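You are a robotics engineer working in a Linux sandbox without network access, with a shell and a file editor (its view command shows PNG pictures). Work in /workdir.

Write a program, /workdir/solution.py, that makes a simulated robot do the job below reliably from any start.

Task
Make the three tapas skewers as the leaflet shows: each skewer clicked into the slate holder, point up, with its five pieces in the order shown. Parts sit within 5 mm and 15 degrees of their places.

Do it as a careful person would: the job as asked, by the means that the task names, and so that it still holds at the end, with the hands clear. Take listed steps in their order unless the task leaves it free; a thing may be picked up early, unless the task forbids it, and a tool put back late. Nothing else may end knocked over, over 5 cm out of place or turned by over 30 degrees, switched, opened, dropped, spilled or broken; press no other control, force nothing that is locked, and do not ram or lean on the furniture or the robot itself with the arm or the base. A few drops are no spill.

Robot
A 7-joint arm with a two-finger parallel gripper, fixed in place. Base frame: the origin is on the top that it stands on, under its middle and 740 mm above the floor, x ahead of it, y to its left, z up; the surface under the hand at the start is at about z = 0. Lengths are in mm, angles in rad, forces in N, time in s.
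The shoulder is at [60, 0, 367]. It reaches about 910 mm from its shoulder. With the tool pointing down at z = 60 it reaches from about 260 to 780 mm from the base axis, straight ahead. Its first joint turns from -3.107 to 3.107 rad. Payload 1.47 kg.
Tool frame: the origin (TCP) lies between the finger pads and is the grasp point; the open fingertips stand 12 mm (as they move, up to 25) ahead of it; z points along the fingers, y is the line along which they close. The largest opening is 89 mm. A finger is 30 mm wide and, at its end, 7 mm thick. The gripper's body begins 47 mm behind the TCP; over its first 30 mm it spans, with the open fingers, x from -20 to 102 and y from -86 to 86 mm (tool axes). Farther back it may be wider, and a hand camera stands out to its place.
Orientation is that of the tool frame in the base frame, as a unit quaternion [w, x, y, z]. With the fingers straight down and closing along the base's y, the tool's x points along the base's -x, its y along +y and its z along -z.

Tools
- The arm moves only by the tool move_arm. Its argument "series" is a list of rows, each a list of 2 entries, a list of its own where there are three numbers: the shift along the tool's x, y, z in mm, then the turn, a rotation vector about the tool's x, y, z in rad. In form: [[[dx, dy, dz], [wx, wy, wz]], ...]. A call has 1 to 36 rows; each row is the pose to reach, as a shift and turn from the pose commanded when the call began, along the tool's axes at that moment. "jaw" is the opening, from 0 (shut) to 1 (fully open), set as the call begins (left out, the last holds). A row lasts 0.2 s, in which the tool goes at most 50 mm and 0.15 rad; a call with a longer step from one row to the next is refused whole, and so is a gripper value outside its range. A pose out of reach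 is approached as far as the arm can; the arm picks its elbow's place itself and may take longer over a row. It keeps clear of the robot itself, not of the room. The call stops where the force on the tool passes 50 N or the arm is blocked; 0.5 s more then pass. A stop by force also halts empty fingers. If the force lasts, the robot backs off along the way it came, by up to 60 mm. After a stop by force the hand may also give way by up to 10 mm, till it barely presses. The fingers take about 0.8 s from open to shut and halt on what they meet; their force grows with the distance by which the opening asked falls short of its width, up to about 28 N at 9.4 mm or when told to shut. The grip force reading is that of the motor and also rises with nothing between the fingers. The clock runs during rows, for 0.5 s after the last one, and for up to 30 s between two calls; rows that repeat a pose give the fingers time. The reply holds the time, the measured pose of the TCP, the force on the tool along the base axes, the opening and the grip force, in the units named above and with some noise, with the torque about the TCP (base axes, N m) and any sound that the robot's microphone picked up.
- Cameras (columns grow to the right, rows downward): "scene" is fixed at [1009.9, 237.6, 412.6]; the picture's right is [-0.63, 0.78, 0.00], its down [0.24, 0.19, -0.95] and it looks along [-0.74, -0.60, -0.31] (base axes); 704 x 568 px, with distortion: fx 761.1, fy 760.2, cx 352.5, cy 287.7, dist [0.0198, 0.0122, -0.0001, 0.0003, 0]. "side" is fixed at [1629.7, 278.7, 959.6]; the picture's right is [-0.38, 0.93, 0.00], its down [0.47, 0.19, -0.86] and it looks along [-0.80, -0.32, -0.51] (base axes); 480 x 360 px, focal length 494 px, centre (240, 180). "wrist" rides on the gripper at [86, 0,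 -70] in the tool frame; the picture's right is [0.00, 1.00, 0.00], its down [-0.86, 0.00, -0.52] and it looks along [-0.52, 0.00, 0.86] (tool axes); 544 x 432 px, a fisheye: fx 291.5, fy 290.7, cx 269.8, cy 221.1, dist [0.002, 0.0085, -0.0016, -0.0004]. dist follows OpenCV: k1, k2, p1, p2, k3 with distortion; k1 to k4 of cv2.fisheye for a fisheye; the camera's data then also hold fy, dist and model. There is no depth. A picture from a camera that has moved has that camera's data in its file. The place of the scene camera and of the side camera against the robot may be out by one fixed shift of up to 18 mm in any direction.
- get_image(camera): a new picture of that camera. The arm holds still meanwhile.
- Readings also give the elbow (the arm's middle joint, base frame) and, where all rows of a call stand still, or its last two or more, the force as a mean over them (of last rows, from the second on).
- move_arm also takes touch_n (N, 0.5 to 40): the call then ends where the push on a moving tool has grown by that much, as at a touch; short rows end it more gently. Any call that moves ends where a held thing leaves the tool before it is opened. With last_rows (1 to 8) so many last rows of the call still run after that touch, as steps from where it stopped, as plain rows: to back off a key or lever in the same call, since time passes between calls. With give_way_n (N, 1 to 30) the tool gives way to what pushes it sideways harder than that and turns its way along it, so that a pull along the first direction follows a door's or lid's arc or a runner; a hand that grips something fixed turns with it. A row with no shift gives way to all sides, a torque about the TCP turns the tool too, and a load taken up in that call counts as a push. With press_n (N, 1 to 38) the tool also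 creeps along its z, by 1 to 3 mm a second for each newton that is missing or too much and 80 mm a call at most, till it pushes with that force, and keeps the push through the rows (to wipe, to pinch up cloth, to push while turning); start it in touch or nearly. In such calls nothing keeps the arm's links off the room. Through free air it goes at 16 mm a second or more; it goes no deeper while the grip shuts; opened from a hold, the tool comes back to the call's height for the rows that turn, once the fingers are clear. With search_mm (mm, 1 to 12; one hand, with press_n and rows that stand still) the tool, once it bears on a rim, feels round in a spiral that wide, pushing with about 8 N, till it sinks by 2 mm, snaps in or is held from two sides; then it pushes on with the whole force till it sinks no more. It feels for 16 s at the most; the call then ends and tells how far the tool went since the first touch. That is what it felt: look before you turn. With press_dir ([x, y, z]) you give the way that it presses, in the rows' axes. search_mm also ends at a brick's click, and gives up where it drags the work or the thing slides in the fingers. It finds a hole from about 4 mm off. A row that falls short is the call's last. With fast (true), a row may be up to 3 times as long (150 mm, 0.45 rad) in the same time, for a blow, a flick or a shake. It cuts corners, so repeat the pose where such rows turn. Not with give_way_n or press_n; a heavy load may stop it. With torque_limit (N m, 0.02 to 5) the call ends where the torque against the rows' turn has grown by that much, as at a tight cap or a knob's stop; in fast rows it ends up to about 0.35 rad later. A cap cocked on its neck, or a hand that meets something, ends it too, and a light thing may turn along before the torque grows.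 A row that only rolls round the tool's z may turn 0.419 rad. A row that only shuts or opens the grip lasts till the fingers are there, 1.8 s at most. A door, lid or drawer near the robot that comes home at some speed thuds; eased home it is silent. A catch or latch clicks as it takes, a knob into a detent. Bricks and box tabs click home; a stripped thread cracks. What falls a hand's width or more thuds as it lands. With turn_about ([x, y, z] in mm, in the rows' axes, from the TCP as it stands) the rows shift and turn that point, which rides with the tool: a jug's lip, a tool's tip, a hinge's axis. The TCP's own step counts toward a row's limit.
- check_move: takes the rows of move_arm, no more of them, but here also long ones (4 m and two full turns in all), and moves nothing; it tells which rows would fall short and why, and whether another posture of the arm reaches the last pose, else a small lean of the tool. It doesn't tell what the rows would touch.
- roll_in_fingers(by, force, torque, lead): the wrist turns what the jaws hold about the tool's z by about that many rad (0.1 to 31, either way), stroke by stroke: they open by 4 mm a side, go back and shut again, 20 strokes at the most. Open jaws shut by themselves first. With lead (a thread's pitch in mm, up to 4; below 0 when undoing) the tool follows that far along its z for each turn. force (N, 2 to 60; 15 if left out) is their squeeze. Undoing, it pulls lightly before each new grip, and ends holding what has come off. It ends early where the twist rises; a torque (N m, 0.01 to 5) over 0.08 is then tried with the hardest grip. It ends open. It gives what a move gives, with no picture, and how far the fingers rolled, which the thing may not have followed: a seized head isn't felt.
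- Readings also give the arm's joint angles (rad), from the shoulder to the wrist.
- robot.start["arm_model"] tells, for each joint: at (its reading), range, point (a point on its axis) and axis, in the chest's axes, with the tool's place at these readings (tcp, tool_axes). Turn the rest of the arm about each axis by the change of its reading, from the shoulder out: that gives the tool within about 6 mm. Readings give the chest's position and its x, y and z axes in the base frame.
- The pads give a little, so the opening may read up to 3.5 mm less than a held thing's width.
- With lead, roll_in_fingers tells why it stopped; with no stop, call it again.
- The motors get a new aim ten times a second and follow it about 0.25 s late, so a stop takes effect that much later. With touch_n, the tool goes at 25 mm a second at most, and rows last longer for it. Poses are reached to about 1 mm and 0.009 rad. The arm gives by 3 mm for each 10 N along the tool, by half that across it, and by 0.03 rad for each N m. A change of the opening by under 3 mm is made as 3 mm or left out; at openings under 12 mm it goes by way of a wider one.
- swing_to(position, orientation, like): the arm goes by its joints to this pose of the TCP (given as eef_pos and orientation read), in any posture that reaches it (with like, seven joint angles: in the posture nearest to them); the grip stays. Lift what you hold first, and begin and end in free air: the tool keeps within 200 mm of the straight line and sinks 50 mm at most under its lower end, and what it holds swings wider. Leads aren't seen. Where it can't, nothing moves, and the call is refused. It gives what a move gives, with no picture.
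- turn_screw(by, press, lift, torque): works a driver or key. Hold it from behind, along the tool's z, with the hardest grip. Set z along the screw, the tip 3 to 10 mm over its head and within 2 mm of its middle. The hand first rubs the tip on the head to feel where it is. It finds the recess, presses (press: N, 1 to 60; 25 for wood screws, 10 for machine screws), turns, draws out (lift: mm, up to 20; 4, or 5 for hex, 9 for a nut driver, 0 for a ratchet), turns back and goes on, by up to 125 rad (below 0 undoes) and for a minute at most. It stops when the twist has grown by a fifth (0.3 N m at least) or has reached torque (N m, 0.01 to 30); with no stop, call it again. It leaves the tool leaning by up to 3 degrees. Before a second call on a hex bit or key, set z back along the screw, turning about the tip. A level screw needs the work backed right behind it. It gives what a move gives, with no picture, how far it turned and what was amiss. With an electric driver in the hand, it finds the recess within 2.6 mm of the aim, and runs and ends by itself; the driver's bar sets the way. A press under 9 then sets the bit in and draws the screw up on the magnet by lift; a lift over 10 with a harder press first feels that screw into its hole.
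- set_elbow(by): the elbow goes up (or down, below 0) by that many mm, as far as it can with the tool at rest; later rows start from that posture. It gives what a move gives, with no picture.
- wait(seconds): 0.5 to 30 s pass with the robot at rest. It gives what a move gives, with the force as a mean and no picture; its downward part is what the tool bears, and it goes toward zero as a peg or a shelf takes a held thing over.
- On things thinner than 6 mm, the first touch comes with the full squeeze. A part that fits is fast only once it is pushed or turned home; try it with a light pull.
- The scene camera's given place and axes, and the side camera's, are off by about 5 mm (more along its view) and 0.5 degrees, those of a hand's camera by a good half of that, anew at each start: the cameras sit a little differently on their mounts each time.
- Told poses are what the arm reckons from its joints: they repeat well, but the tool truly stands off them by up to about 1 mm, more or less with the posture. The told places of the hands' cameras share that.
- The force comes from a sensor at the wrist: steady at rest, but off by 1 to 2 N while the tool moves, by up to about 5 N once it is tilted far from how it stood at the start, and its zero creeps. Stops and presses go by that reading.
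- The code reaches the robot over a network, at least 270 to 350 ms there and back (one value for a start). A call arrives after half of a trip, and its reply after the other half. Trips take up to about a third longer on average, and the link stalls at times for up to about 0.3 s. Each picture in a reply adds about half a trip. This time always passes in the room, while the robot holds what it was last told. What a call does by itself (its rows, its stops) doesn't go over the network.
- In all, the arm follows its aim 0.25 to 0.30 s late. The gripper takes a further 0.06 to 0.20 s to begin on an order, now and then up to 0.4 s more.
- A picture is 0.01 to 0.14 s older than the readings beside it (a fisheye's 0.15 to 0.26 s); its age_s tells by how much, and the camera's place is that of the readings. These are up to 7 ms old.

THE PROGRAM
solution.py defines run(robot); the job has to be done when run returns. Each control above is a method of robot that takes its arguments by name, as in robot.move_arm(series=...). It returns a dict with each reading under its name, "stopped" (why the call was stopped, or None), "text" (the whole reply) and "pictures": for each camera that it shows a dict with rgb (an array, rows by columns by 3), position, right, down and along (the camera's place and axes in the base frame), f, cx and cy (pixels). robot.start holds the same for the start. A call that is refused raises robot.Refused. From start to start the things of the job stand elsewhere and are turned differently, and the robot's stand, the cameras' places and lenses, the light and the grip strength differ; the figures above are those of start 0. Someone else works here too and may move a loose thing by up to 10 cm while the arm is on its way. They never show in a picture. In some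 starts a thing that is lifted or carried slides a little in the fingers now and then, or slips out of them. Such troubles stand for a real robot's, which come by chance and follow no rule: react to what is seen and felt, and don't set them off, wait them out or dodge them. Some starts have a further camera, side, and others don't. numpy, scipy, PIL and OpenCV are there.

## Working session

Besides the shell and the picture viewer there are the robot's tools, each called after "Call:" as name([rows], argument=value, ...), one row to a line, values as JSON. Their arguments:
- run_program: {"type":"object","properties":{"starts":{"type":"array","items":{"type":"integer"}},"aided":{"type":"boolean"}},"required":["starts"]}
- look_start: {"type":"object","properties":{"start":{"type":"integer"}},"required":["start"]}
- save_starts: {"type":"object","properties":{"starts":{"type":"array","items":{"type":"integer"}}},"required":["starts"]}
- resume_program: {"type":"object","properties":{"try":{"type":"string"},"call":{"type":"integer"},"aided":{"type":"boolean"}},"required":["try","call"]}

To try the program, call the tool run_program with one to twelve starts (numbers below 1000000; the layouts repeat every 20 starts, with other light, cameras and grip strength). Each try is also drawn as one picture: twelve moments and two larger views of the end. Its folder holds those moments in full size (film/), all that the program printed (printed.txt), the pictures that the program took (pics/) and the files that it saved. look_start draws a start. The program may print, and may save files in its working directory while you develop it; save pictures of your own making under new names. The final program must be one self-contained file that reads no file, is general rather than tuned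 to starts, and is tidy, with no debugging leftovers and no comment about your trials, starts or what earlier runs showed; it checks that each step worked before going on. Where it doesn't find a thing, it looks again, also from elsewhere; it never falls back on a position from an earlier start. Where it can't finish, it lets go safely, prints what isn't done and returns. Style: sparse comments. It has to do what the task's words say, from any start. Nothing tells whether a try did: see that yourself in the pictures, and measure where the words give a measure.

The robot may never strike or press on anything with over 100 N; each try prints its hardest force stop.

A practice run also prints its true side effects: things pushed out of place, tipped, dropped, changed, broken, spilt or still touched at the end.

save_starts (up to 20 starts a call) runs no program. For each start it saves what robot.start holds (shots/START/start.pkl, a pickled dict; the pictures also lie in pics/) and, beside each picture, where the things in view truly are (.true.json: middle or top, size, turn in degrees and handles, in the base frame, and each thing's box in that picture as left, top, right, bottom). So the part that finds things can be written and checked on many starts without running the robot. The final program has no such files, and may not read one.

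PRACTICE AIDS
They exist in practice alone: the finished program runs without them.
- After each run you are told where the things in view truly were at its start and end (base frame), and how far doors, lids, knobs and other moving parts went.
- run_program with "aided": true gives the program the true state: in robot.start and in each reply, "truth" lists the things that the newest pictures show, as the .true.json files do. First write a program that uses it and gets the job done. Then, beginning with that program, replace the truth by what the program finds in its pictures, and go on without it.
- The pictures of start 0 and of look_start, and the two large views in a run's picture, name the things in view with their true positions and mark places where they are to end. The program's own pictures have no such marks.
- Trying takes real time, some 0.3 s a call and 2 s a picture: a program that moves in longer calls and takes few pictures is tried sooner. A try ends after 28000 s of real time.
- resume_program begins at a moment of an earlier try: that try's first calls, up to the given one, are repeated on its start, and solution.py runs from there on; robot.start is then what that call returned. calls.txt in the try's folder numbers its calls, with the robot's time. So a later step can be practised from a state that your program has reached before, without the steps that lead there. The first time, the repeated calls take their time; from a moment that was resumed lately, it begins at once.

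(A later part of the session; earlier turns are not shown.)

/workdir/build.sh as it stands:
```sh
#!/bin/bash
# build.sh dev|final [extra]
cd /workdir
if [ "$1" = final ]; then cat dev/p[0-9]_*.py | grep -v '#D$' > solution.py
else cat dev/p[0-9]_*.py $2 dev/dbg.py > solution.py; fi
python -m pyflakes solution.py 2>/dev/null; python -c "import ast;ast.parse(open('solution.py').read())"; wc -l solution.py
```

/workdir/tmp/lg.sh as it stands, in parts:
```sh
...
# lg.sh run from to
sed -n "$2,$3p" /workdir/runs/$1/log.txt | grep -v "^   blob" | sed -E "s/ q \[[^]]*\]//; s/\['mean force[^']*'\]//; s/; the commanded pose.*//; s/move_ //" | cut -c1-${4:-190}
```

Call:
run_program(starts=[100,101,102,103,104,105,106,107,108,109])

```text
start 100: the program ran to its end; ended at 617 s after 322 calls; force stops 0; side effects: none; picture: runs/039_start100/film.png
truly, at the start (base frame, mm): slate skewer holder middle [275.0, -280.0, 16.0], turned 180.0 degrees; gherkin chunk middle [148.0, -392.0, 8.0], turned 160.0 degrees; pearl onion middle [471.0, -172.0, 14.0], turned 180.0 degrees; cherry tomato middle [63.0, -345.0, 16.0], turned 139.0 degrees; black olive middle [473.0, -235.0, 15.0], turned 180.0 degrees; green olive middle [269.0, -397.0, 13.0], turned 99.0 degrees; chorizo slice middle [77.0, -245.0, 10.0], turned 180.0 degrees; cheese cube middle [71.0, -180.0, 12.0], turned 180.0 degrees; green olive middle [545.0, -300.0, 17.0], turned -163.0 degrees; cheese cube middle [3.0, -180.0, 12.0], turned -163.0 degrees; cherry tomato middle [10.0, -380.0, 16.0], turned -163.0 degrees; chorizo slice middle [9.0, -245.0, 10.0], turned -163.0 degrees; pearl onion middle [539.0, -172.0, 14.0], turned -163.0 degrees; gherkin chunk middle [11.0, -315.0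, 12.0], turned -163.0 degrees; green olive middle [609.0, -300.0, 17.0], turned -146.0 degrees; black olive middle [547.0, -235.0, 15.0], turned -163.0 degrees
truly, at the end (base frame, mm): slate skewer holder middle [275.0, -280.0, 16.0], turned 180.0 degrees; gherkin chunk middle [205.0, -279.0, 94.0], turned -112.0 degrees; pearl onion middle [345.0, -280.0, 80.0], turned 179.0 degrees; cherry tomato middle [275.0, -279.0, 136.0], turned 157.0 degrees; black olive middle [345.0, -279.0, 125.0], turned 178.0 degrees; green olive middle [344.0, -279.0, 149.0], turned -2.0 degrees; chorizo slice middle [275.0, -280.0, 60.0], turned -129.0 degrees; cheese cube middle [275.0, -280.0, 74.0], turned 179.0 degrees; green olive middle [274.0, -280.0, 95.0], turned -158.0 degrees; cheese cube middle [275.0, -279.0, 116.0], turned 180.0 degrees; cherry tomato middle [344.0, -279.0, 102.0], turned -158.0 degrees; chorizo slice middle [205.0, -280.0, 60.0], turned -94.0 degrees; pearl onion middle [205.0, -279.0, 76.0], turned -158.0 degrees; gherkin chunk middle [345.0, -279.0, 62.0], turned -81.0 degrees; green olive middle [205.0, -279.0, 115.0], turned -137.0 degrees; black olive middle [205.0, -279.0, 139.0], turned -158.0 degrees

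start 101: the program ran to its end; ended at 687 s after 345 calls; force stops 0; side effects: none; picture: runs/039_start101/film.png
truly, at the start (base frame, mm): slate skewer holder middle [275.0, -280.0, 16.0], turned 180.0 degrees; gherkin chunk middle [265.0, -413.0, 8.0], turned 113.0 degrees; pearl onion middle [471.0, -172.0, 14.0], turned 180.0 degrees; cherry tomato middle [120.0, -319.0, 16.0], turned 152.0 degrees; black olive middle [473.0, -235.0, 15.0], turned 180.0 degrees; green olive middle [361.0, -402.0, 13.0], turned 114.0 degrees; chorizo slice middle [77.0, -245.0, 10.0], turned 180.0 degrees; cheese cube middle [71.0, -180.0, 12.0], turned 180.0 degrees; green olive middle [545.0, -300.0, 17.0], turned -163.0 degrees; cheese cube middle [3.0, -180.0, 12.0], turned -163.0 degrees; cherry tomato middle [10.0, -380.0, 16.0], turned -163.0 degrees; chorizo slice middle [9.0, -245.0, 10.0], turned -163.0 degrees; pearl onion middle [539.0, -172.0, 14.0], turned -163.0 degrees; gherkin chunk middle [11.0, -315.0, 12.0], turned -163.0 degrees; green olive middle [609.0, -300.0, 17.0], turned -146.0 degrees; black olive middle [547.0, -235.0, 15.0], turned -163.0 degrees
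truly, at the end (base frame, mm): slate skewer holder middle [275.0, -280.0, 16.0], turned 180.0 degrees; gherkin chunk middle [204.0, -280.0, 94.0], turned -13.0 degrees; pearl onion middle [346.0, -281.0, 80.0], turned 178.0 degrees; cherry tomato middle [275.0, -280.0, 136.0], turned -139.0 degrees; black olive middle [344.0, -281.0, 125.0], turned 180.0 degrees; green olive middle [344.0, -279.0, 149.0], turned -5.0 degrees; chorizo slice middle [275.0, -281.0, 60.0], turned -128.0 degrees; cheese cube middle [274.0, -280.0, 116.0], turned -91.0 degrees; green olive middle [274.0, -279.0, 95.0], turned -157.0 degrees; cheese cube middle [275.0, -279.0, 74.0], turned 180.0 degrees; cherry tomato middle [344.0, -280.0, 102.0], turned -158.0 degrees; chorizo slice middle [204.0, -281.0, 60.0], turned -99.0 degrees; pearl onion middle [205.0, -281.0, 76.0], turned -158.0 degrees; gherkin chunk middle [345.0, -280.0, 62.0], turned -81.0 degrees; green olive middle [204.0, -280.0, 115.0], turned -137.0 degrees; black olive middle [204.0, -279.0, 139.0], turned -158.0 degrees
Mishap: the cheese is gone from its place

start 102: the program ran to its end; ended at 700 s after 355 calls; force stops 0; side effects: none; picture: runs/039_start102/film.png
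truly, at the start (base frame, mm): slate skewer holder middle [275.0, -280.0, 16.0], turned 180.0 degrees; gherkin chunk middle [221.0, -401.0, 8.0], turned 180.0 degrees; pearl onion middle [471.0, -172.0, 14.0], turned 180.0 degrees; cherry tomato middle [114.0, -329.0, 16.0], turned 162.0 degrees; black olive middle [473.0, -235.0, 15.0], turned 180.0 degrees; green olive middle [430.0, -359.0, 17.0], turned -88.0 degrees; chorizo slice middle [77.0, -245.0, 10.0], turned 180.0 degrees; cheese cube middle [71.0, -180.0, 12.0], turned 180.0 degrees; green olive middle [545.0, -300.0, 17.0], turned -163.0 degrees; cheese cube middle [3.0, -180.0, 12.0], turned -163.0 degrees; cherry tomato middle [10.0, -380.0, 16.0], turned -163.0 degrees; chorizo slice middle [9.0, -245.0, 10.0], turned -163.0 degrees; pearl onion middle [539.0, -172.0, 14.0], turned -163.0 degrees; gherkin chunk middle [11.0, -315.0, 12.0], turned -163.0 degrees; green olive middle [609.0, -300.0, 17.0], turned -146.0 degrees; black olive middle [547.0, -235.0, 15.0], turned -163.0 degrees
truly, at the end (base frame, mm): slate skewer holder middle [276.0, -275.0, 16.0], turned -178.0 degrees; gherkin chunk middle [206.0, -278.0, 94.0], turned -65.0 degrees; pearl onion middle [205.0, -278.0, 76.0], turned 179.0 degrees; cherry tomato middle [276.0, -275.0, 136.0], turned -123.0 degrees; black olive middle [206.0, -279.0, 139.0], turned -177.0 degrees; green olive middle [346.0, -271.0, 149.0], turned -20.0 degrees; chorizo slice middle [276.0, -275.0, 60.0], turned -115.0 degrees; cheese cube middle [275.0, -275.0, 74.0], turned -178.0 degrees; green olive middle [276.0, -274.0, 95.0], turned -155.0 degrees; cheese cube middle [276.0, -275.0, 116.0], turned -178.0 degrees; cherry tomato middle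 [345.0, -272.0, 102.0], turned -110.0 degrees; chorizo slice middle [205.0, -278.0, 60.0], turned -91.0 degrees; pearl onion middle [345.0, -273.0, 80.0], turned -155.0 degrees; gherkin chunk middle [347.0, -272.0, 62.0], turned -79.0 degrees; green olive middle [205.0, -278.0, 115.0], turned -138.0 degrees; black olive middle [346.0, -272.0, 125.0], turned -155.0 degrees
Mishap: a pose is out of reach
Mishap: a pose is out of reach

start 103: the program ran to its end; ended at 665 s after 343 calls; force stops 0; side effects: none; picture: runs/039_start103/film.png
truly, at the start (base frame, mm): slate skewer holder middle [325.0, -330.0, 16.0], turned 180.0 degrees; gherkin chunk middle [147.0, -370.0, 12.0], turned 112.0 degrees; pearl onion middle [521.0, -222.0, 14.0], turned 180.0 degrees; cherry tomato middle [112.0, -441.0, 16.0], turned -43.0 degrees; black olive middle [523.0, -285.0, 15.0], turned 180.0 degrees; green olive middle [429.0, -458.0, 13.0], turned -2.0 degrees; chorizo slice middle [127.0, -295.0, 10.0], turned 180.0 degrees; cheese cube middle [121.0, -230.0, 12.0], turned 180.0 degrees; green olive middle [595.0, -350.0, 17.0], turned -163.0 degrees; cheese cube middle [53.0, -230.0, 12.0], turned -163.0 degrees; cherry tomato middle [60.0, -430.0, 16.0], turned -163.0 degrees; chorizo slice middle [59.0, -295.0, 10.0], turned -163.0 degrees; pearl onion middle [589.0, -222.0, 14.0], turned -163.0 degrees; gherkin chunk middle [61.0, -365.0, 12.0], turned -163.0 degrees; green olive middle [659.0, -350.0, 17.0], turned -146.0 degrees; black olive middle [597.0, -285.0, 15.0], turned -163.0 degrees
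truly, at the end (base frame, mm): slate skewer holder middle [325.0, -330.0, 16.0], turned 180.0 degrees; gherkin chunk middle [255.0, -330.0, 94.0], turned 112.0 degrees; pearl onion middle [395.0, -330.0, 80.0], turned -180.0 degrees; cherry tomato middle [324.0, -330.0, 136.0], turned 37.0 degrees; black olive middle [254.0, -330.0, 139.0], turned -177.0 degrees; green olive middle [395.0, -330.0, 149.0], turned -132.0 degrees; chorizo slice middle [325.0, -331.0, 60.0], turned 167.0 degrees; cheese cube middle [325.0, -330.0, 116.0], turned -179.0 degrees; green olive middle [325.0, -329.0, 95.0], turned -144.0 degrees; cheese cube middle [325.0, -330.0, 74.0], turned -89.0 degrees; cherry tomato middle [395.0, -329.0, 102.0], turned -145.0 degrees; chorizo slice middle [255.0, -330.0, 60.0], turned 166.0 degrees; pearl onion middle [255.0, -330.0, 76.0], turned -157.0 degrees; gherkin chunk middle [394.0, -330.0, 62.0], turned -156.0 degrees; green olive middle [255.0, -329.0, 115.0], turned -112.0 degrees; black olive middle [394.0, -330.0, 125.0], turned -158.0 degrees
Mishap: a pose is out of reach

start 104: the program ran to its end; ended at 728 s after 387 calls; force stops 0; side effects: none; picture: runs/039_start104/film.png
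truly, at the start (base frame, mm): slate skewer holder middle [275.0, -280.0, 16.0], turned -180.0 degrees; gherkin chunk middle [160.0, -372.0, 8.0], turned -130.0 degrees; pearl onion middle [471.0, -172.0, 14.0], turned -180.0 degrees; cherry tomato middle [61.0, -410.0, 16.0], turned 13.0 degrees; black olive middle [473.0, -235.0, 15.0], turned -180.0 degrees; green olive middle [266.0, -392.0, 13.0], turned -125.0 degrees; chorizo slice middle [77.0, -245.0, 10.0], turned 180.0 degrees; cheese cube middle [71.0, -180.0, 12.0], turned 180.0 degrees; green olive middle [545.0, -300.0, 17.0], turned -163.0 degrees; cheese cube middle [3.0, -180.0, 12.0], turned -163.0 degrees; cherry tomato middle [10.0, -380.0, 16.0], turned -163.0 degrees; chorizo slice middle [9.0, -245.0, 10.0], turned -163.0 degrees; pearl onion middle [539.0, -172.0, 14.0], turned -163.0 degrees; gherkin chunk middle [11.0, -315.0, 12.0], turned -163.0 degrees; green olive middle [609.0, -300.0, 17.0], turned -146.0 degrees; black olive middle [547.0, -235.0, 15.0], turned -163.0 degrees
truly, at the end (base frame, mm): slate skewer holder middle [275.0, -280.0, 16.0], turned 180.0 degrees; gherkin chunk middle [345.0, -279.0, 62.0], turned -67.0 degrees; pearl onion middle [344.0, -280.0, 80.0], turned 178.0 degrees; cherry tomato middle [274.0, -279.0, 136.0], turned 157.0 degrees; black olive middle [344.0, -280.0, 125.0], turned -178.0 degrees; green olive middle [344.0, -279.0, 149.0], turned -20.0 degrees; chorizo slice middle [204.0, -280.0, 60.0], turned 134.0 degrees; cheese cube middle [275.0, -280.0, 74.0], turned 180.0 degrees; green olive middle [274.0, -280.0, 95.0], turned -156.0 degrees; cheese cube middle [274.0, -280.0, 116.0], turned 180.0 degrees; cherry tomato middle [344.0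, -280.0, 102.0], turned -144.0 degrees; chorizo slice middle [275.0, -280.0, 60.0], turned -95.0 degrees; pearl onion middle [205.0, -279.0, 76.0], turned -158.0 degrees; gherkin chunk middle [204.0, -280.0, 94.0], turned -107.0 degrees; green olive middle [204.0, -279.0, 115.0], turned -135.0 degrees; black olive middle [205.0, -279.0, 139.0], turned -157.0 degrees
Mishap: the chorizo has slipped
Mishap: the chorizo is not between the fingers

start 105: the program ran to its end; ended at 654 s after 340 calls; force stops 0; side effects: none; picture: runs/039_start105/film.png
truly, at the start (base frame, mm): slate skewer holder middle [275.0, -280.0, 16.0], turned 180.0 degrees; gherkin chunk middle [266.0, -409.0, 8.0], turned -128.0 degrees; pearl onion middle [471.0, -172.0, 14.0], turned 180.0 degrees; cherry tomato middle [161.0, -387.0, 12.0], turned -18.0 degrees; black olive middle [473.0, -235.0, 15.0], turned 180.0 degrees; green olive middle [332.0, -408.0, 13.0], turned 161.0 degrees; chorizo slice middle [77.0, -245.0, 10.0], turned 180.0 degrees; cheese cube middle [71.0, -180.0, 12.0], turned 180.0 degrees; green olive middle [545.0, -300.0, 17.0], turned -163.0 degrees; cheese cube middle [3.0, -180.0, 12.0], turned -163.0 degrees; cherry tomato middle [10.0, -380.0, 16.0], turned -163.0 degrees; chorizo slice middle [9.0, -245.0, 10.0], turned -163.0 degrees; pearl onion middle [539.0, -172.0, 14.0], turned -163.0 degrees; gherkin chunk middle [11.0, -315.0, 12.0], turned -163.0 degrees; green olive middle [609.0, -300.0, 17.0], turned -146.0 degrees; black olive middle [547.0, -235.0, 15.0], turned -163.0 degrees
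truly, at the end (base frame, mm): slate skewer holder middle [275.0, -280.0, 16.0], turned 180.0 degrees; gherkin chunk middle [204.0, -280.0, 94.0], turned 114.0 degrees; pearl onion middle [344.0, -280.0, 80.0], turned -180.0 degrees; cherry tomato middle [274.0, -279.0, 136.0], turned 68.0 degrees; black olive middle [204.0, -279.0, 139.0], turned -177.0 degrees; green olive middle [345.0, -279.0, 149.0], turned 53.0 degrees; chorizo slice middle [204.0, -280.0, 60.0], turned -156.0 degrees; cheese cube middle [274.0, -280.0, 74.0], turned -179.0 degrees; green olive middle [274.0, -279.0, 95.0], turned -156.0 degrees; cheese cube middle [274.0, -279.0, 116.0], turned -180.0 degrees; cherry tomato middle [344.0, -279.0, 102.0], turned -157.0 degrees; chorizo slice middle [274.0, -281.0, 60.0], turned -93.0 degrees; pearl onion middle [206.0, -280.0, 76.0], turned -158.0 degrees; gherkin chunk middle [345.0, -279.0, 62.0], turned -81.0 degrees; green olive middle [204.0, -279.0, 115.0], turned -134.0 degrees; black olive middle [344.0, -279.0, 125.0], turned -156.0 degrees

start 106: the program ran to its end; ended at 615 s after 321 calls; force stops 0; side effects: none; picture: runs/039_start106/film.png
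truly, at the start (base frame, mm): slate skewer holder middle [275.0, -280.0, 16.0], turned 180.0 degrees; gherkin chunk middle [103.0, -293.0, 12.0], turned 37.0 degrees; pearl onion middle [471.0, -172.0, 14.0], turned 180.0 degrees; cherry tomato middle [218.0, -411.0, 12.0], turned -103.0 degrees; black olive middle [473.0, -235.0, 15.0], turned 180.0 degrees; green olive middle [334.0, -412.0, 13.0], turned -138.0 degrees; chorizo slice middle [77.0, -245.0, 10.0], turned 180.0 degrees; cheese cube middle [71.0, -180.0, 12.0], turned 180.0 degrees; green olive middle [545.0, -300.0, 17.0], turned -163.0 degrees; cheese cube middle [3.0, -180.0, 12.0], turned -163.0 degrees; cherry tomato middle [10.0, -380.0, 16.0], turned -163.0 degrees; chorizo slice middle [9.0, -245.0, 10.0], turned -163.0 degrees; pearl onion middle [539.0, -172.0, 14.0], turned -163.0 degrees; gherkin chunk middle [11.0, -315.0, 12.0], turned -163.0 degrees; green olive middle [609.0, -300.0, 17.0], turned -146.0 degrees; black olive middle [547.0, -235.0, 15.0], turned -163.0 degrees
truly, at the end (base frame, mm): slate skewer holder middle [275.0, -280.0, 16.0], turned 180.0 degrees; gherkin chunk middle [344.0, -281.0, 62.0], turned 86.0 degrees; pearl onion middle [344.0, -281.0, 80.0], turned 177.0 degrees; cherry tomato middle [275.0, -280.0, 136.0], turned 8.0 degrees; black olive middle [344.0, -280.0, 125.0], turned -179.0 degrees; green olive middle [344.0, -280.0, 149.0], turned 105.0 degrees; chorizo slice middle [275.0, -281.0, 60.0], turned -115.0 degrees; cheese cube middle [275.0, -280.0, 74.0], turned -179.0 degrees; green olive middle [274.0, -279.0, 95.0], turned -157.0 degrees; cheese cube middle [274.0, -280.0, 116.0], turned 179.0 degrees; cherry tomato middle [345.0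, -280.0, 102.0], turned -158.0 degrees; chorizo slice middle [204.0, -281.0, 60.0], turned -94.0 degrees; pearl onion middle [205.0, -280.0, 76.0], turned -158.0 degrees; gherkin chunk middle [205.0, -281.0, 94.0], turned -112.0 degrees; green olive middle [205.0, -280.0, 115.0], turned -136.0 degrees; black olive middle [205.0, -281.0, 139.0], turned -158.0 degrees

start 107: the program ran to its end; ended at 615 s after 321 calls; force stops 0; side effects: none; picture: runs/039_start107/film.png
truly, at the start (base frame, mm): slate skewer holder middle [275.0, -280.0, 16.0], turned 180.0 degrees; gherkin chunk middle [229.0, -417.0, 8.0], turned 10.0 degrees; pearl onion middle [471.0, -172.0, 14.0], turned 180.0 degrees; cherry tomato middle [324.0, -411.0, 12.0], turned 55.0 degrees; black olive middle [473.0, -235.0, 15.0], turned 180.0 degrees; green olive middle [475.0, -300.0, 17.0], turned 180.0 degrees; chorizo slice middle [77.0, -245.0, 10.0], turned 180.0 degrees; cheese cube middle [71.0, -180.0, 12.0], turned 180.0 degrees; green olive middle [545.0, -300.0, 17.0], turned -163.0 degrees; cheese cube middle [3.0, -180.0, 12.0], turned -163.0 degrees; cherry tomato middle [10.0, -380.0, 16.0], turned -163.0 degrees; chorizo slice middle [9.0, -245.0, 10.0], turned -163.0 degrees; pearl onion middle [539.0, -172.0, 14.0], turned -163.0 degrees; gherkin chunk middle [11.0, -315.0, 12.0], turned -163.0 degrees; green olive middle [609.0, -300.0, 17.0], turned -146.0 degrees; black olive middle [547.0, -235.0, 15.0], turned -163.0 degrees
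truly, at the end (base frame, mm): slate skewer holder middle [275.0, -280.0, 16.0], turned 180.0 degrees; gherkin chunk middle [204.0, -281.0, 94.0], turned 118.0 degrees; pearl onion middle [205.0, -280.0, 76.0], turned 179.0 degrees; cherry tomato middle [274.0, -280.0, 136.0], turned -68.0 degrees; black olive middle [205.0, -280.0, 139.0], turned 179.0 degrees; green olive middle [204.0, -280.0, 115.0], turned -180.0 degrees; chorizo slice middle [275.0, -281.0, 60.0], turned -129.0 degrees; cheese cube middle [275.0, -281.0, 74.0], turned -179.0 degrees; green olive middle [274.0, -279.0, 95.0], turned -157.0 degrees; cheese cube middle [274.0, -280.0, 116.0], turned 180.0 degrees; cherry tomato middle [344.0, -280.0, 102.0], turned -144.0 degrees; chorizo slice middle [205.0, -281.0, 60.0], turned -94.0 degrees; pearl onion middle [345.0, -280.0, 80.0], turned -160.0 degrees; gherkin chunk middle [345.0, -280.0, 62.0], turned -81.0 degrees; green olive middle [344.0, -280.0, 149.0], turned -136.0 degrees; black olive middle [344.0, -280.0, 125.0], turned -157.0 degrees

start 108: the program ran to its end; ended at 659 s after 335 calls; force stops 0; side effects: none; picture: runs/039_start108/film.png
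truly, at the start (base frame, mm): slate skewer holder middle [275.0, -280.0, 16.0], turned 180.0 degrees; gherkin chunk middle [248.0, -411.0, 8.0], turned -125.0 degrees; pearl onion middle [471.0, -172.0, 14.0], turned 180.0 degrees; cherry tomato middle [82.0, -356.0, 16.0], turned 165.0 degrees; black olive middle [473.0, -235.0, 15.0], turned 180.0 degrees; green olive middle [342.0, -392.0, 13.0], turned 42.0 degrees; chorizo slice middle [77.0, -245.0, 10.0], turned 180.0 degrees; cheese cube middle [71.0, -180.0, 12.0], turned 180.0 degrees; green olive middle [545.0, -300.0, 17.0], turned -163.0 degrees; cheese cube middle [3.0, -180.0, 12.0], turned -163.0 degrees; cherry tomato middle [10.0, -380.0, 16.0], turned -163.0 degrees; chorizo slice middle [9.0, -245.0, 10.0], turned -163.0 degrees; pearl onion middle [539.0, -172.0, 14.0], turned -163.0 degrees; gherkin chunk middle [11.0, -315.0, 12.0], turned -163.0 degrees; green olive middle [609.0, -300.0, 17.0], turned -146.0 degrees; black olive middle [547.0, -235.0, 15.0], turned -163.0 degrees
truly, at the end (base frame, mm): slate skewer holder middle [275.0, -280.0, 16.0], turned 180.0 degrees; gherkin chunk middle [206.0, -280.0, 94.0], turned -23.0 degrees; pearl onion middle [345.0, -281.0, 80.0], turned 180.0 degrees; cherry tomato middle [275.0, -281.0, 136.0], turned -157.0 degrees; black olive middle [346.0, -280.0, 125.0], turned 168.0 degrees; green olive middle [346.0, -280.0, 149.0], turned -72.0 degrees; chorizo slice middle [205.0, -280.0, 60.0], turned -158.0 degrees; cheese cube middle [276.0, -279.0, 74.0], turned 180.0 degrees; green olive middle [275.0, -279.0, 95.0], turned -156.0 degrees; cheese cube middle [276.0, -280.0, 116.0], turned 179.0 degrees; cherry tomato middle [345.0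, -279.0, 102.0], turned -158.0 degrees; chorizo slice middle [274.0, -280.0, 60.0], turned -94.0 degrees; pearl onion middle [206.0, -280.0, 76.0], turned -158.0 degrees; gherkin chunk middle [346.0, -280.0, 62.0], turned -74.0 degrees; green olive middle [206.0, -280.0, 115.0], turned -138.0 degrees; black olive middle [205.0, -280.0, 139.0], turned -157.0 degrees

start 109: the program ran to its end; ended at 619 s after 323 calls; force stops 0; side effects: none; picture: runs/039_start109/film.png
truly, at the start (base frame, mm): slate skewer holder middle [175.0, -330.0, 16.0], turned 180.0 degrees; gherkin chunk middle [19.0, -467.0, 12.0], turned 19.0 degrees; pearl onion middle [371.0, -222.0, 14.0], turned 180.0 degrees; cherry tomato middle [198.0, -453.0, 12.0], turned 5.0 degrees; black olive middle [373.0, -285.0, 15.0], turned 180.0 degrees; green olive middle [375.0, -350.0, 17.0], turned 180.0 degrees; chorizo slice middle [-23.0, -295.0, 10.0], turned 180.0 degrees; cheese cube middle [-29.0, -230.0, 12.0], turned 180.0 degrees; green olive middle [445.0, -350.0, 17.0], turned -163.0 degrees; cheese cube middle [-97.0, -230.0, 12.0], turned -163.0 degrees; cherry tomato middle [-90.0, -430.0, 16.0], turned -163.0 degrees; chorizo slice middle [-91.0, -295.0, 10.0], turned -163.0 degrees; pearl onion middle [439.0, -222.0, 14.0], turned -163.0 degrees; gherkin chunk middle [-89.0, -365.0, 12.0], turned -163.0 degrees; green olive middle [509.0, -350.0, 17.0], turned -146.0 degrees; black olive middle [447.0, -285.0, 15.0], turned -163.0 degrees
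truly, at the end (base frame, mm): slate skewer holder middle [175.0, -330.0, 16.0], turned 180.0 degrees; gherkin chunk middle [105.0, -331.0, 94.0], turned 140.0 degrees; pearl onion middle [244.0, -331.0, 80.0], turned -180.0 degrees; cherry tomato middle [175.0, -330.0, 136.0], turned -108.0 degrees; black olive middle [105.0, -330.0, 139.0], turned -180.0 degrees; green olive middle [175.0, -330.0, 95.0], turned 180.0 degrees; chorizo slice middle [175.0, -330.0, 60.0], turned -113.0 degrees; cheese cube middle [175.0, -331.0, 74.0], turned -90.0 degrees; green olive middle [244.0, -330.0, 149.0], turned -160.0 degrees; cheese cube middle [175.0, -331.0, 116.0], turned -91.0 degrees; cherry tomato middle [245.0, -330.0, 102.0], turned -158.0 degrees; chorizo slice middle [105.0, -331.0, 60.0], turned -82.0 degrees; pearl onion middle [105.0, -331.0, 76.0], turned -157.0 degrees; gherkin chunk middle [246.0, -331.0, 62.0], turned -120.0 degrees; green olive middle [104.0, -330.0, 115.0], turned -148.0 degrees; black olive middle [245.0, -330.0, 125.0], turned -158.0 degrees
```

```bash
cd /workdir && cat runs/039_start102/printed.txt; head -3 runs/039_start102/calls.txt; for r in 102 103; do grep swing runs/039_start$r/calls.txt | tr '\n' ';'; echo; done; ./build.sh dev
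```

```text
Mishap: a pose is out of reach
Mishap: a pose is out of reach
1 1.0 s move_arm
2 2.3 s move_arm
3 8.9 s swing_to
3 8.9 s swing_to;31 64.7 s swing_to;37 81.0 s swing_to;43 94.3 s swing_to;197 399.8 s swing_to;247 497.4 s swing_to;294 587.4 s swing_to;
3 8.8 s swing_to;128 249.3 s swing_to;130 254.0 s swing_to;296 575.3 s swing_to;
1501 solution.py
```

Call:
run_program(starts=[102,103], aided=true)

```text
start 102: the program ran to its end; ended at 612 s after 314 calls; force stops 0; side effects: none; picture: runs/040_start102/film.png
truly, at the start (base frame, mm): slate skewer holder middle [275.0, -280.0, 16.0], turned 180.0 degrees; gherkin chunk middle [221.0, -401.0, 8.0], turned 180.0 degrees; pearl onion middle [471.0, -172.0, 14.0], turned 180.0 degrees; cherry tomato middle [114.0, -329.0, 16.0], turned 162.0 degrees; black olive middle [473.0, -235.0, 15.0], turned 180.0 degrees; green olive middle [430.0, -359.0, 17.0], turned -88.0 degrees; chorizo slice middle [77.0, -245.0, 10.0], turned 180.0 degrees; cheese cube middle [71.0, -180.0, 12.0], turned 180.0 degrees; green olive middle [545.0, -300.0, 17.0], turned -163.0 degrees; cheese cube middle [3.0, -180.0, 12.0], turned -163.0 degrees; cherry tomato middle [10.0, -380.0, 16.0], turned -163.0 degrees; chorizo slice middle [9.0, -245.0, 10.0], turned -163.0 degrees; pearl onion middle [539.0, -172.0, 14.0], turned -163.0 degrees; gherkin chunk middle [11.0, -315.0, 12.0], turned -163.0 degrees; green olive middle [609.0, -300.0, 17.0], turned -146.0 degrees; black olive middle [547.0, -235.0, 15.0], turned -163.0 degrees
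truly, at the end (base frame, mm): slate skewer holder middle [275.0, -280.0, 16.0], turned 180.0 degrees; gherkin chunk middle [204.0, -281.0, 94.0], turned -67.0 degrees; pearl onion middle [344.0, -281.0, 80.0], turned 175.0 degrees; cherry tomato middle [274.0, -280.0, 136.0], turned -113.0 degrees; black olive middle [344.0, -280.0, 125.0], turned 180.0 degrees; green olive middle [344.0, -281.0, 149.0], turned -23.0 degrees; chorizo slice middle [276.0, -280.0, 60.0], turned -128.0 degrees; cheese cube middle [275.0, -280.0, 74.0], turned 180.0 degrees; green olive middle [274.0, -279.0, 95.0], turned -157.0 degrees; cheese cube middle [274.0, -280.0, 116.0], turned -180.0 degrees; cherry tomato middle [345.0, -279.0, 102.0], turned -119.0 degrees; chorizo slice middle [204.0, -279.0, 60.0], turned -94.0 degrees; pearl onion middle [205.0, -281.0, 76.0], turned -157.0 degrees; gherkin chunk middle [345.0, -280.0, 62.0], turned -80.0 degrees; green olive middle [204.0, -280.0, 115.0], turned -140.0 degrees; black olive middle [204.0, -280.0, 139.0], turned -157.0 degrees

start 103: the program ran to its end; ended at 789 s after 391 calls; force stops 0; side effects: none; picture: runs/040_start103/film.png
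truly, at the start (base frame, mm): slate skewer holder middle [325.0, -330.0, 16.0], turned 180.0 degrees; gherkin chunk middle [147.0, -370.0, 12.0], turned 112.0 degrees; pearl onion middle [521.0, -222.0, 14.0], turned 180.0 degrees; cherry tomato middle [112.0, -441.0, 16.0], turned -43.0 degrees; black olive middle [523.0, -285.0, 15.0], turned 180.0 degrees; green olive middle [429.0, -458.0, 13.0], turned -2.0 degrees; chorizo slice middle [127.0, -295.0, 10.0], turned 180.0 degrees; cheese cube middle [121.0, -230.0, 12.0], turned 180.0 degrees; green olive middle [595.0, -350.0, 17.0], turned -163.0 degrees; cheese cube middle [53.0, -230.0, 12.0], turned -163.0 degrees; cherry tomato middle [60.0, -430.0, 16.0], turned -163.0 degrees; chorizo slice middle [59.0, -295.0, 10.0], turned -163.0 degrees; pearl onion middle [589.0, -222.0, 14.0], turned -163.0 degrees; gherkin chunk middle [61.0, -365.0, 12.0], turned -163.0 degrees; green olive middle [659.0, -350.0, 17.0], turned -146.0 degrees; black olive middle [597.0, -285.0, 15.0], turned -163.0 degrees
truly, at the end (base frame, mm): slate skewer holder middle [325.0, -330.0, 16.0], turned 180.0 degrees; gherkin chunk middle [255.0, -331.0, 94.0], turned 112.0 degrees; pearl onion middle [395.0, -331.0, 80.0], turned 179.0 degrees; cherry tomato middle [325.0, -330.0, 136.0], turned 53.0 degrees; black olive middle [395.0, -330.0, 125.0], turned 179.0 degrees; green olive middle [395.0, -330.0, 149.0], turned -132.0 degrees; chorizo slice middle [255.0, -330.0, 60.0], turned -88.0 degrees; cheese cube middle [324.0, -331.0, 116.0], turned -180.0 degrees; green olive middle [324.0, -330.0, 95.0], turned -144.0 degrees; cheese cube middle [325.0, -330.0, 74.0], turned -90.0 degrees; cherry tomato middle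 [394.0, -330.0, 102.0], turned -145.0 degrees; chorizo slice middle [324.0, -331.0, 60.0], turned -106.0 degrees; pearl onion middle [255.0, -330.0, 76.0], turned -157.0 degrees; gherkin chunk middle [394.0, -330.0, 62.0], turned -157.0 degrees; green olive middle [254.0, -330.0, 115.0], turned -112.0 degrees; black olive middle [254.0, -330.0, 139.0], turned -158.0 degrees
Mishap: the chorizo has slipped
```

```bash
cd /workdir && sed -n 17,48p runs/039_start102/calls.txt | tr '\n' ';'; echo; sed -n 118,132p runs/039_start103/calls.txt | tr '\n' ';'; echo; grep -n -m1 "## skewer 0" runs/040_start102/log.txt; awk '/## skewer 0/{f=1} f{print; n++} n>24{exit}' runs/040_start102/log.txt | sed -E "s/ q \[[^]]*\]//; s/\['mean force[^']*'\]//; s/; the commanded pose.*//; s/move_ //" | cut -c1-170; ls runs/039_start102/film
```

```text
17 29.2 s move_arm;18 29.6 s get_image;19 32.3 s move_arm;20 32.7 s get_image;21 46.5 s move_arm;22 46.9 s get_image;23 48.7 s move_arm;24 51.0 s move_arm;25 52.8 s move_arm;26 54.1 s move_arm;27 55.4 s move_arm;28 57.2 s move_arm;29 61.1 s move_arm;30 63.1 s move_arm;31 64.7 s swing_to;32 67.9 s move_arm;33 69.8 s move_arm;34 71.8 s move_arm;35 77.0 s move_arm;36 79.1 s move_arm;37 81.0 s swing_to;38 84.6 s move_arm;39 85.8 s move_arm;40 87.5 s move_arm;41 89.7 s move_arm;42 92.0 s move_arm;43 94.3 s swing_to;44 96.3 s move_arm;45 96.7 s get_image;46 99.5 s move_arm;47 99.9 s get_image;48 101.8 s move_arm;
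118 234.1 s move_arm;119 234.5 s get_image;120 236.3 s move_arm;121 238.6 s move_arm;122 239.0 s get_image;123 240.8 s move_arm;124 242.1 s move_arm;125 243.5 s move_arm;126 245.0 s move_arm;127 247.7 s move_arm;128 249.3 s swing_to;129 251.3 s move_arm;130 254.0 s swing_to;131 256.7 s move_arm;132 257.1 s get_image;
51:## skewer 0
## skewer 0
grasp [ 469.6 -384.7   24.2] 90 28 41.5 14.0
## look skewer
21 10 {'jaw': 0.31} t 45.8 p [469.2, -389.5, 118.6] F [0.0, 0.1, 0.9] o 27.9 0.1  
22 pic 9 wrist
seen skewer [ 469.4 -385.2   24.2] [0.44, 0.58, 0.0, 1.2]
23 2  t 47.9 p [469.8, -390.1, 104.5] F [-0.9, 0.5, 1.0] o 27.9 0.1  
24 7 {'touch_n': 3} t 50.2 p [469.5, -389.9, 74.5] F [-1.3, 0.8, 1.4] o 27.9 0.1  
25 2 {'jaw': 0.0} t 52.0 p [469.5, -389.9, 74.6] F [-1.4, 0.9, 1.4] o 3.2 24.6  
26 2 {'jaw': 0.0} t 53.3 p [469.5, -389.9, 74.6] F [-1.3, 0.7, 1.7] o 3.2 25.4  
27 2 {'jaw': 0.0} t 54.6 p [469.5, -389.9, 74.6] F [-0.9, 0.5, 1.7] o 3.2 24.6  
28 4  t 56.4 p [469.3, -390.6, 100.1] F [-0.5, 0.4, 1.1] o 3.2 25.1  
29 15  t 60.3 p [344.7, -285.1, 145.8] F [-0.6, -0.2, 0.6] o 3.2 24.6  
30 pic 10 wrist
drift [[-0.3, -0.4, 0.0], [-0.4, -0.3, 0.0], [-0.6, -0.3, 0.0]]
31 2  t 62.1 p [337.5, -285.5, 142.9] F [-1.1, 0.0, 0.8] o 3.2 25.1  
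32 20 {'touch_n': 3} t 66.8 p [337.3, -284.7, 102.5] F [-0.4, 0.2, 1.1] o 3.2 24.8 stopped in row 19: the force on the tool changed by as much as was asked
rim [0.1 0.3 0. ]
33 2  t 68.2 p [337.1, -284.8, 106.7] F [-1.1, 0.3, 1.3] o 3.2 24.2  
34 2  t 69.5 p [344.9, -284.5, 105.3] F [-0.4, 0.4, 1.2] o 3.2 25.0  
35 11 {'touch_n': 5} t 72.5 p [344.7, -285.2, 85.8] F [0.0, 0.8, 2.3] o 3.2 25.1 stopped in row 11: the force on the tool changed by as much as was asked
tap [  0.3  -0.3 -16.7]
36 5 {'press_n': 14, 'press_dir': [-0.61, 0.0, 0.79]} t 74.4 p [345.2, -285.4, 84.6] F [-2.2, 3.3, 13.1] o 3.2 24.8  ['mean force: [-2.16, 2.8, 11.75]', 'heard: snap']
pressed [ 0.4 -0.4 23.4]
37 4 {'press_n': 2, 'press_dir': [-0.62, 0.0, 0.79]} t 76.2 p [344.6, -284.9, 84.6] F [2.5, 0.3, 0.9] o 3.2 24.9  
00_0s.png
01_26s.png
02_61s.png
03_102s.png
04_134s.png
05_169s.png
06_213s.png
07_265s.png
08_332s.png
09_463s.png
10_574s.png
11_700s.png
```

```bash
cd /workdir && cat > solution.py <<'E'
def run(robot):
    print(robot.start["text"])
E
python - <<'E'
from PIL import Image
ims=[Image.open(f'/workdir/runs/039_start102/film/{f}') for f in ('02_61s.png','03_102s.png')]+[Image.open('/workdir/runs/039_start102/pics/'+f) for f in sorted(__import__('os').listdir('/workdir/runs/039_start102/pics')) if f.endswith('_wrist.png')][10:12]
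print([i.size for i in ims])
W=Image.new('RGB',(1408,1000))
for i,im in enumerate(ims): W.paste(im,(704*(i%2),568*(i//2)))
W.save('/workdir/tmp/a.png')
E
```

```text
[(640, 400), (640, 400), (544, 432), (544, 432)]
```

Call:
resume_program(try="039_start102", call=29, aided=true)

```text
start 102: the program ran to its end; ended at 61 s after 0 calls; force stops 0; side effects: bd skewer2 is still touched; picture: runs/041_start102/film.png
truly, at the start (base frame, mm): slate skewer holder middle [275.0, -280.0, 16.0], turned 180.0 degrees; gherkin chunk middle [221.0, -401.0, 8.0], turned 180.0 degrees; pearl onion middle [471.0, -172.0, 14.0], turned 180.0 degrees; cherry tomato middle [114.0, -329.0, 16.0], turned 162.0 degrees; black olive middle [473.0, -235.0, 15.0], turned 180.0 degrees; green olive middle [430.0, -359.0, 17.0], turned -88.0 degrees; chorizo slice middle [77.0, -245.0, 10.0], turned 180.0 degrees; cheese cube middle [71.0, -180.0, 12.0], turned 180.0 degrees; green olive middle [545.0, -300.0, 17.0], turned -163.0 degrees; cheese cube middle [3.0, -180.0, 12.0], turned -163.0 degrees; cherry tomato middle [10.0, -380.0, 16.0], turned -163.0 degrees; chorizo slice middle [9.0, -245.0, 10.0], turned -163.0 degrees; pearl onion middle [539.0, -172.0, 14.0], turned -163.0 degrees; gherkin chunk middle [11.0, -315.0, 12.0], turned -163.0 degrees; green olive middle [609.0, -300.0, 17.0], turned -146.0 degrees; black olive middle [547.0, -235.0, 15.0], turned -163.0 degrees
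truly, at the end (base frame, mm): slate skewer holder middle [275.0, -280.0, 16.0], turned 180.0 degrees; gherkin chunk middle [221.0, -401.0, 8.0], turned 180.0 degrees; pearl onion middle [471.0, -172.0, 14.0], turned 180.0 degrees; cherry tomato middle [114.0, -329.0, 16.0], turned 162.0 degrees; black olive middle [473.0, -235.0, 15.0], turned 180.0 degrees; green olive middle [430.0, -359.0, 17.0], turned -88.0 degrees; chorizo slice middle [77.0, -245.0, 10.0], turned 180.0 degrees; cheese cube middle [71.0, -180.0, 12.0], turned 180.0 degrees; green olive middle [545.0, -300.0, 17.0], turned -163.0 degrees; cheese cube middle [3.0, -180.0, 12.0], turned -163.0 degrees; cherry tomato middle [10.0, -380.0, 16.0], turned -163.0 degrees; chorizo slice middle [9.0, -245.0, 10.0], turned -163.0 degrees; pearl onion middle [539.0, -172.0, 14.0], turned -163.0 degrees; gherkin chunk middle [11.0, -315.0, 12.0], turned -163.0 degrees; green olive middle [608.0, -300.0, 17.0], turned -146.0 degrees; black olive middle [547.0, -235.0, 15.0], turned -163.0 degrees
time_s: 61.1
eef_pos: [345.6, -286.0, 150.8]
orientation: [-0.232, 0.667, 0.67, 0.23]
wrist_force: [-2.7, 0.0, 15.7]
wrist_torque: [0.12, 0.07, -0.08]
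opening: 3.2
grasp_force: 24.5
joint angles: [-1.031, 0.485, 0.059, 1.963, 0.34, 1.285, -2.742]
elbow: [156.1, -154.9, 601.9]
joints allow a turn about the tool's z of: [6.283, -0.349]
chest position: [-0.0, -0.0, 366.9]
chest axes: [[1.0, 0.0, 0.0002], [0.0, 1.0, -0.0001], [-0.0002, 0.0001, 1.0]]
heard: snap
```

View /workdir/tmp/a.png

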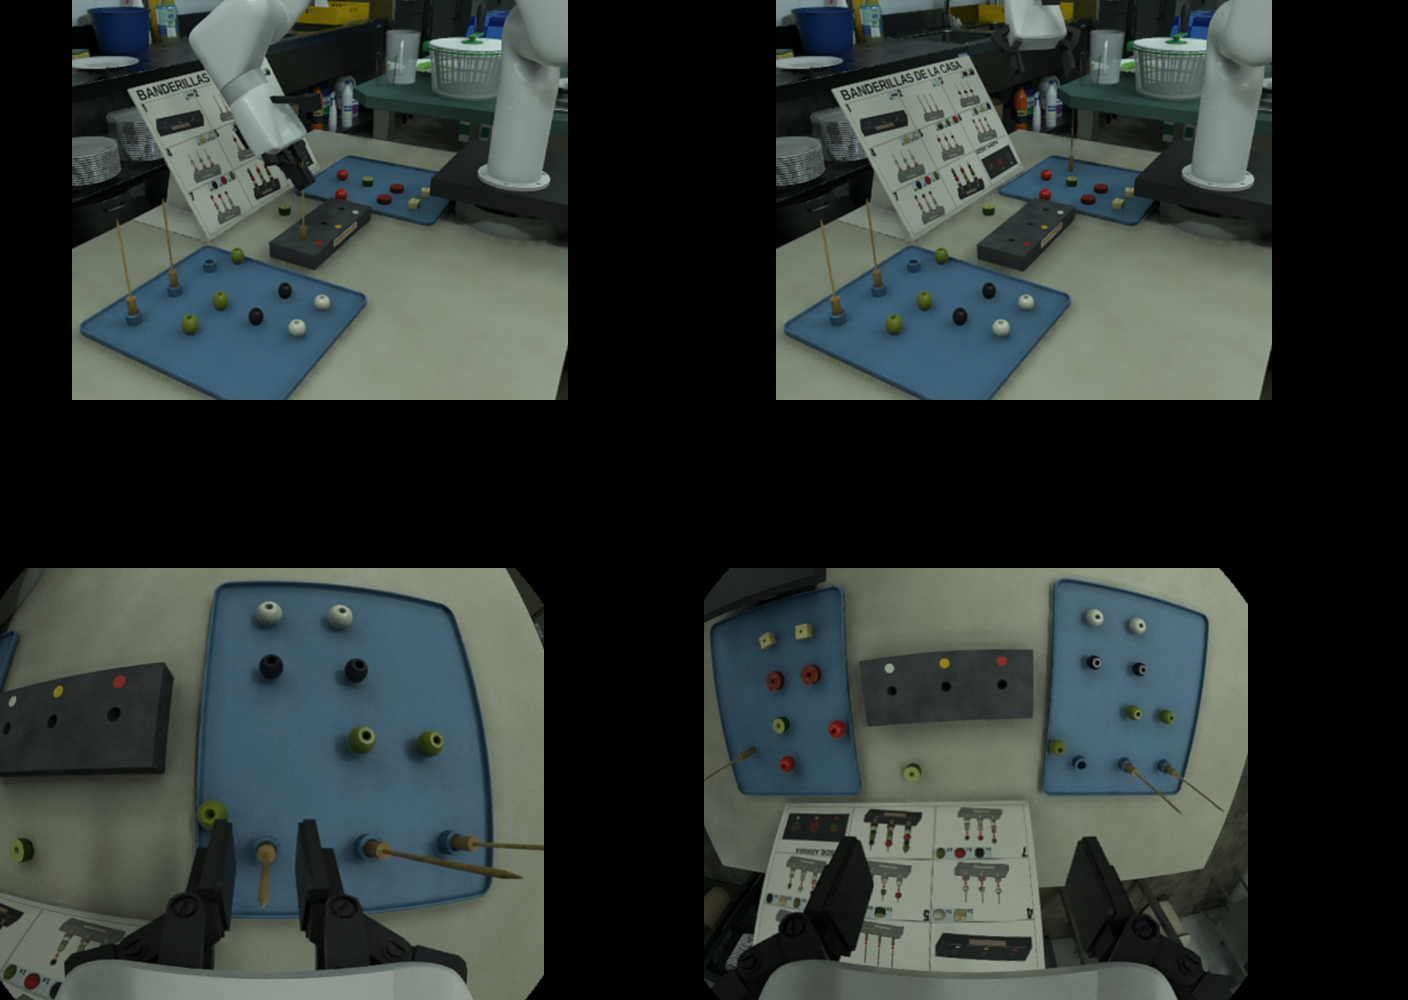

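Call:
resume_program(try="039_start103", call=128, aided=true)

```text
start 103: the program ran to its end; ended at 250 s after 0 calls; force stops 0; side effects: none; picture: runs/042_start103/film.png
truly, at the start (base frame, mm): slate skewer holder middle [325.0, -330.0, 16.0], turned 180.0 degrees; gherkin chunk middle [147.0, -370.0, 12.0], turned 112.0 degrees; pearl onion middle [521.0, -222.0, 14.0], turned 180.0 degrees; cherry tomato middle [112.0, -441.0, 16.0], turned -43.0 degrees; black olive middle [523.0, -285.0, 15.0], turned 180.0 degrees; green olive middle [429.0, -458.0, 13.0], turned -2.0 degrees; chorizo slice middle [127.0, -295.0, 10.0], turned 180.0 degrees; cheese cube middle [121.0, -230.0, 12.0], turned 180.0 degrees; green olive middle [595.0, -350.0, 17.0], turned -163.0 degrees; cheese cube middle [53.0, -230.0, 12.0], turned -163.0 degrees; cherry tomato middle [60.0, -430.0, 16.0], turned -163.0 degrees; chorizo slice middle [59.0, -295.0, 10.0], turned -163.0 degrees; pearl onion middle [589.0, -222.0, 14.0], turned -163.0 degrees; gherkin chunk middle [61.0, -365.0, 12.0], turned -163.0 degrees; green olive middle [659.0, -350.0, 17.0], turned -146.0 degrees; black olive middle [597.0, -285.0, 15.0], turned -163.0 degrees
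truly, at the end (base frame, mm): slate skewer holder middle [325.0, -330.0, 16.0], turned 180.0 degrees; gherkin chunk middle [147.0, -370.0, 12.0], turned 112.0 degrees; pearl onion middle [521.0, -222.0, 14.0], turned 180.0 degrees; cherry tomato middle [112.0, -441.0, 16.0], turned -43.0 degrees; black olive middle [523.0, -285.0, 15.0], turned 180.0 degrees; green olive middle [429.0, -458.0, 13.0], turned -2.0 degrees; chorizo slice middle [325.0, -331.0, 60.0], turned 167.0 degrees; cheese cube middle [121.0, -230.0, 12.0], turned 180.0 degrees; green olive middle [595.0, -350.0, 17.0], turned -163.0 degrees; cheese cube middle [53.0, -230.0, 12.0], turned -163.0 degrees; cherry tomato middle [60.0, -430.0, 16.0], turned -163.0 degrees; chorizo slice middle [59.0, -295.0, 10.0], turned -164.0 degrees; pearl onion middle [589.0, -222.0, 14.0], turned -163.0 degrees; gherkin chunk middle [394.0, -330.0, 62.0], turned -156.0 degrees; green olive middle [658.0, -350.0, 17.0], turned -146.0 degrees; black olive middle [597.0, -285.0, 15.0], turned -163.0 degrees
time_s: 249.3
eef_pos: [58.9, -420.5, 357.0]
orientation: [-0.023, 0.963, 0.257, 0.083]
wrist_force: [-0.4, -0.1, -0.1]
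wrist_torque: [0.0, -0.05, 0.0]
opening: 37.6
grasp_force: 0.0
joint angles: [-1.625, -0.106, -0.023, 2.059, 0.145, 1.29, -2.218]
elbow: [58.0, -20.9, 663.9]
chest position: [-0.1, -0.0, 367.1]
chest axes: [[1.0, 0.0, 0.0], [0.0, 1.0, 0.0], [0.0, 0.0, 1.0]]
```

```bash
cd /workdir && grep -n -E "swing|REFUSED|DENT|MISHAP" runs/040_start103/log.txt | cut -c1-200; grep -h "^rim" runs/03[3478]*/log.txt runs/040*/log.txt | tr -d '[]' | awk '{print $4}' | sort -n | uniq -c | tail -12 | tr '\n' ';'
```

```text
4:3 swing 0  t 8.8 p [477.9, -43.0, 357.5] F [-0.1, 0.0, -0.1] o 88.8 0.0 q [-0.1 -0.1 -0.1  2.1  0.1  1.3 -2.2]  
192:MISHAP the chorizo has slipped
195:114 swing 0  t 220.5 p [323.3, -327.7, 357.3] F [0.3, 0.1, 0.2] o 88.8 0.0 q [-1.  -0.1 -0.   2.1  0.1  1.3 -2.2]  
276:swinging
278:156 swing 0  t 311.8 p [271.1, -362.3, 356.9] F [0.1, -0.1, 0.5] o 88.8 0.1 q [-1.1 -0.3  0.   2.3  0.1  1.  -0.4]  
285:DENT [0.1, 0.1, 0.1]
288:swinging
290:165 swing 0  t 333.0 p [270.4, -363.9, 357.4] F [-0.1, 0.0, 0.4] o 38.0 0.0 q [-1.2 -0.2  0.   2.1  0.2  1.2 -1.7]  
309:swinging
311:178 swing 0  t 363.9 p [269.3, -362.6, 357.2] F [-0.1, -0.3, 0.3] o 88.8 0.1 q [-1.1 -0.3  0.   2.3  0.1  1.  -0.4]  
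325:swinging
327:190 swing 0  t 401.4 p [-22.1, -412.1, 357.2] F [0.1, 0.1, 0.2] o 42.4 0.1 q [-1.8 -0.1 -0.1  2.1  0.1  1.3 -2.2]  
588:swinging
590:342 swing 0  t 694.7 p [324.7, -326.0, 357.6] F [0.0, -0.1, 0.0] o 34.0 0.1 q [-0.8 -0.2 -0.   2.1 -0.2  1.2  1.7]  
618:swinging
620:360 swing 0  t 733.0 p [108.5, -417.2, 356.5] F [-0.2, 0.1, 0.1] o 33.6 0.0 q [-1.5 -0.2 -0.   2.2  0.2  1.2 -1.6]  
      8 0.;     14 0.1;      3 0.2;      3 0.3;      2 0.4;      2 0.5;      1 0.6;      1 1.3;      1 1.9;      1 17.4;      1 22.1;      1 24.9;
```

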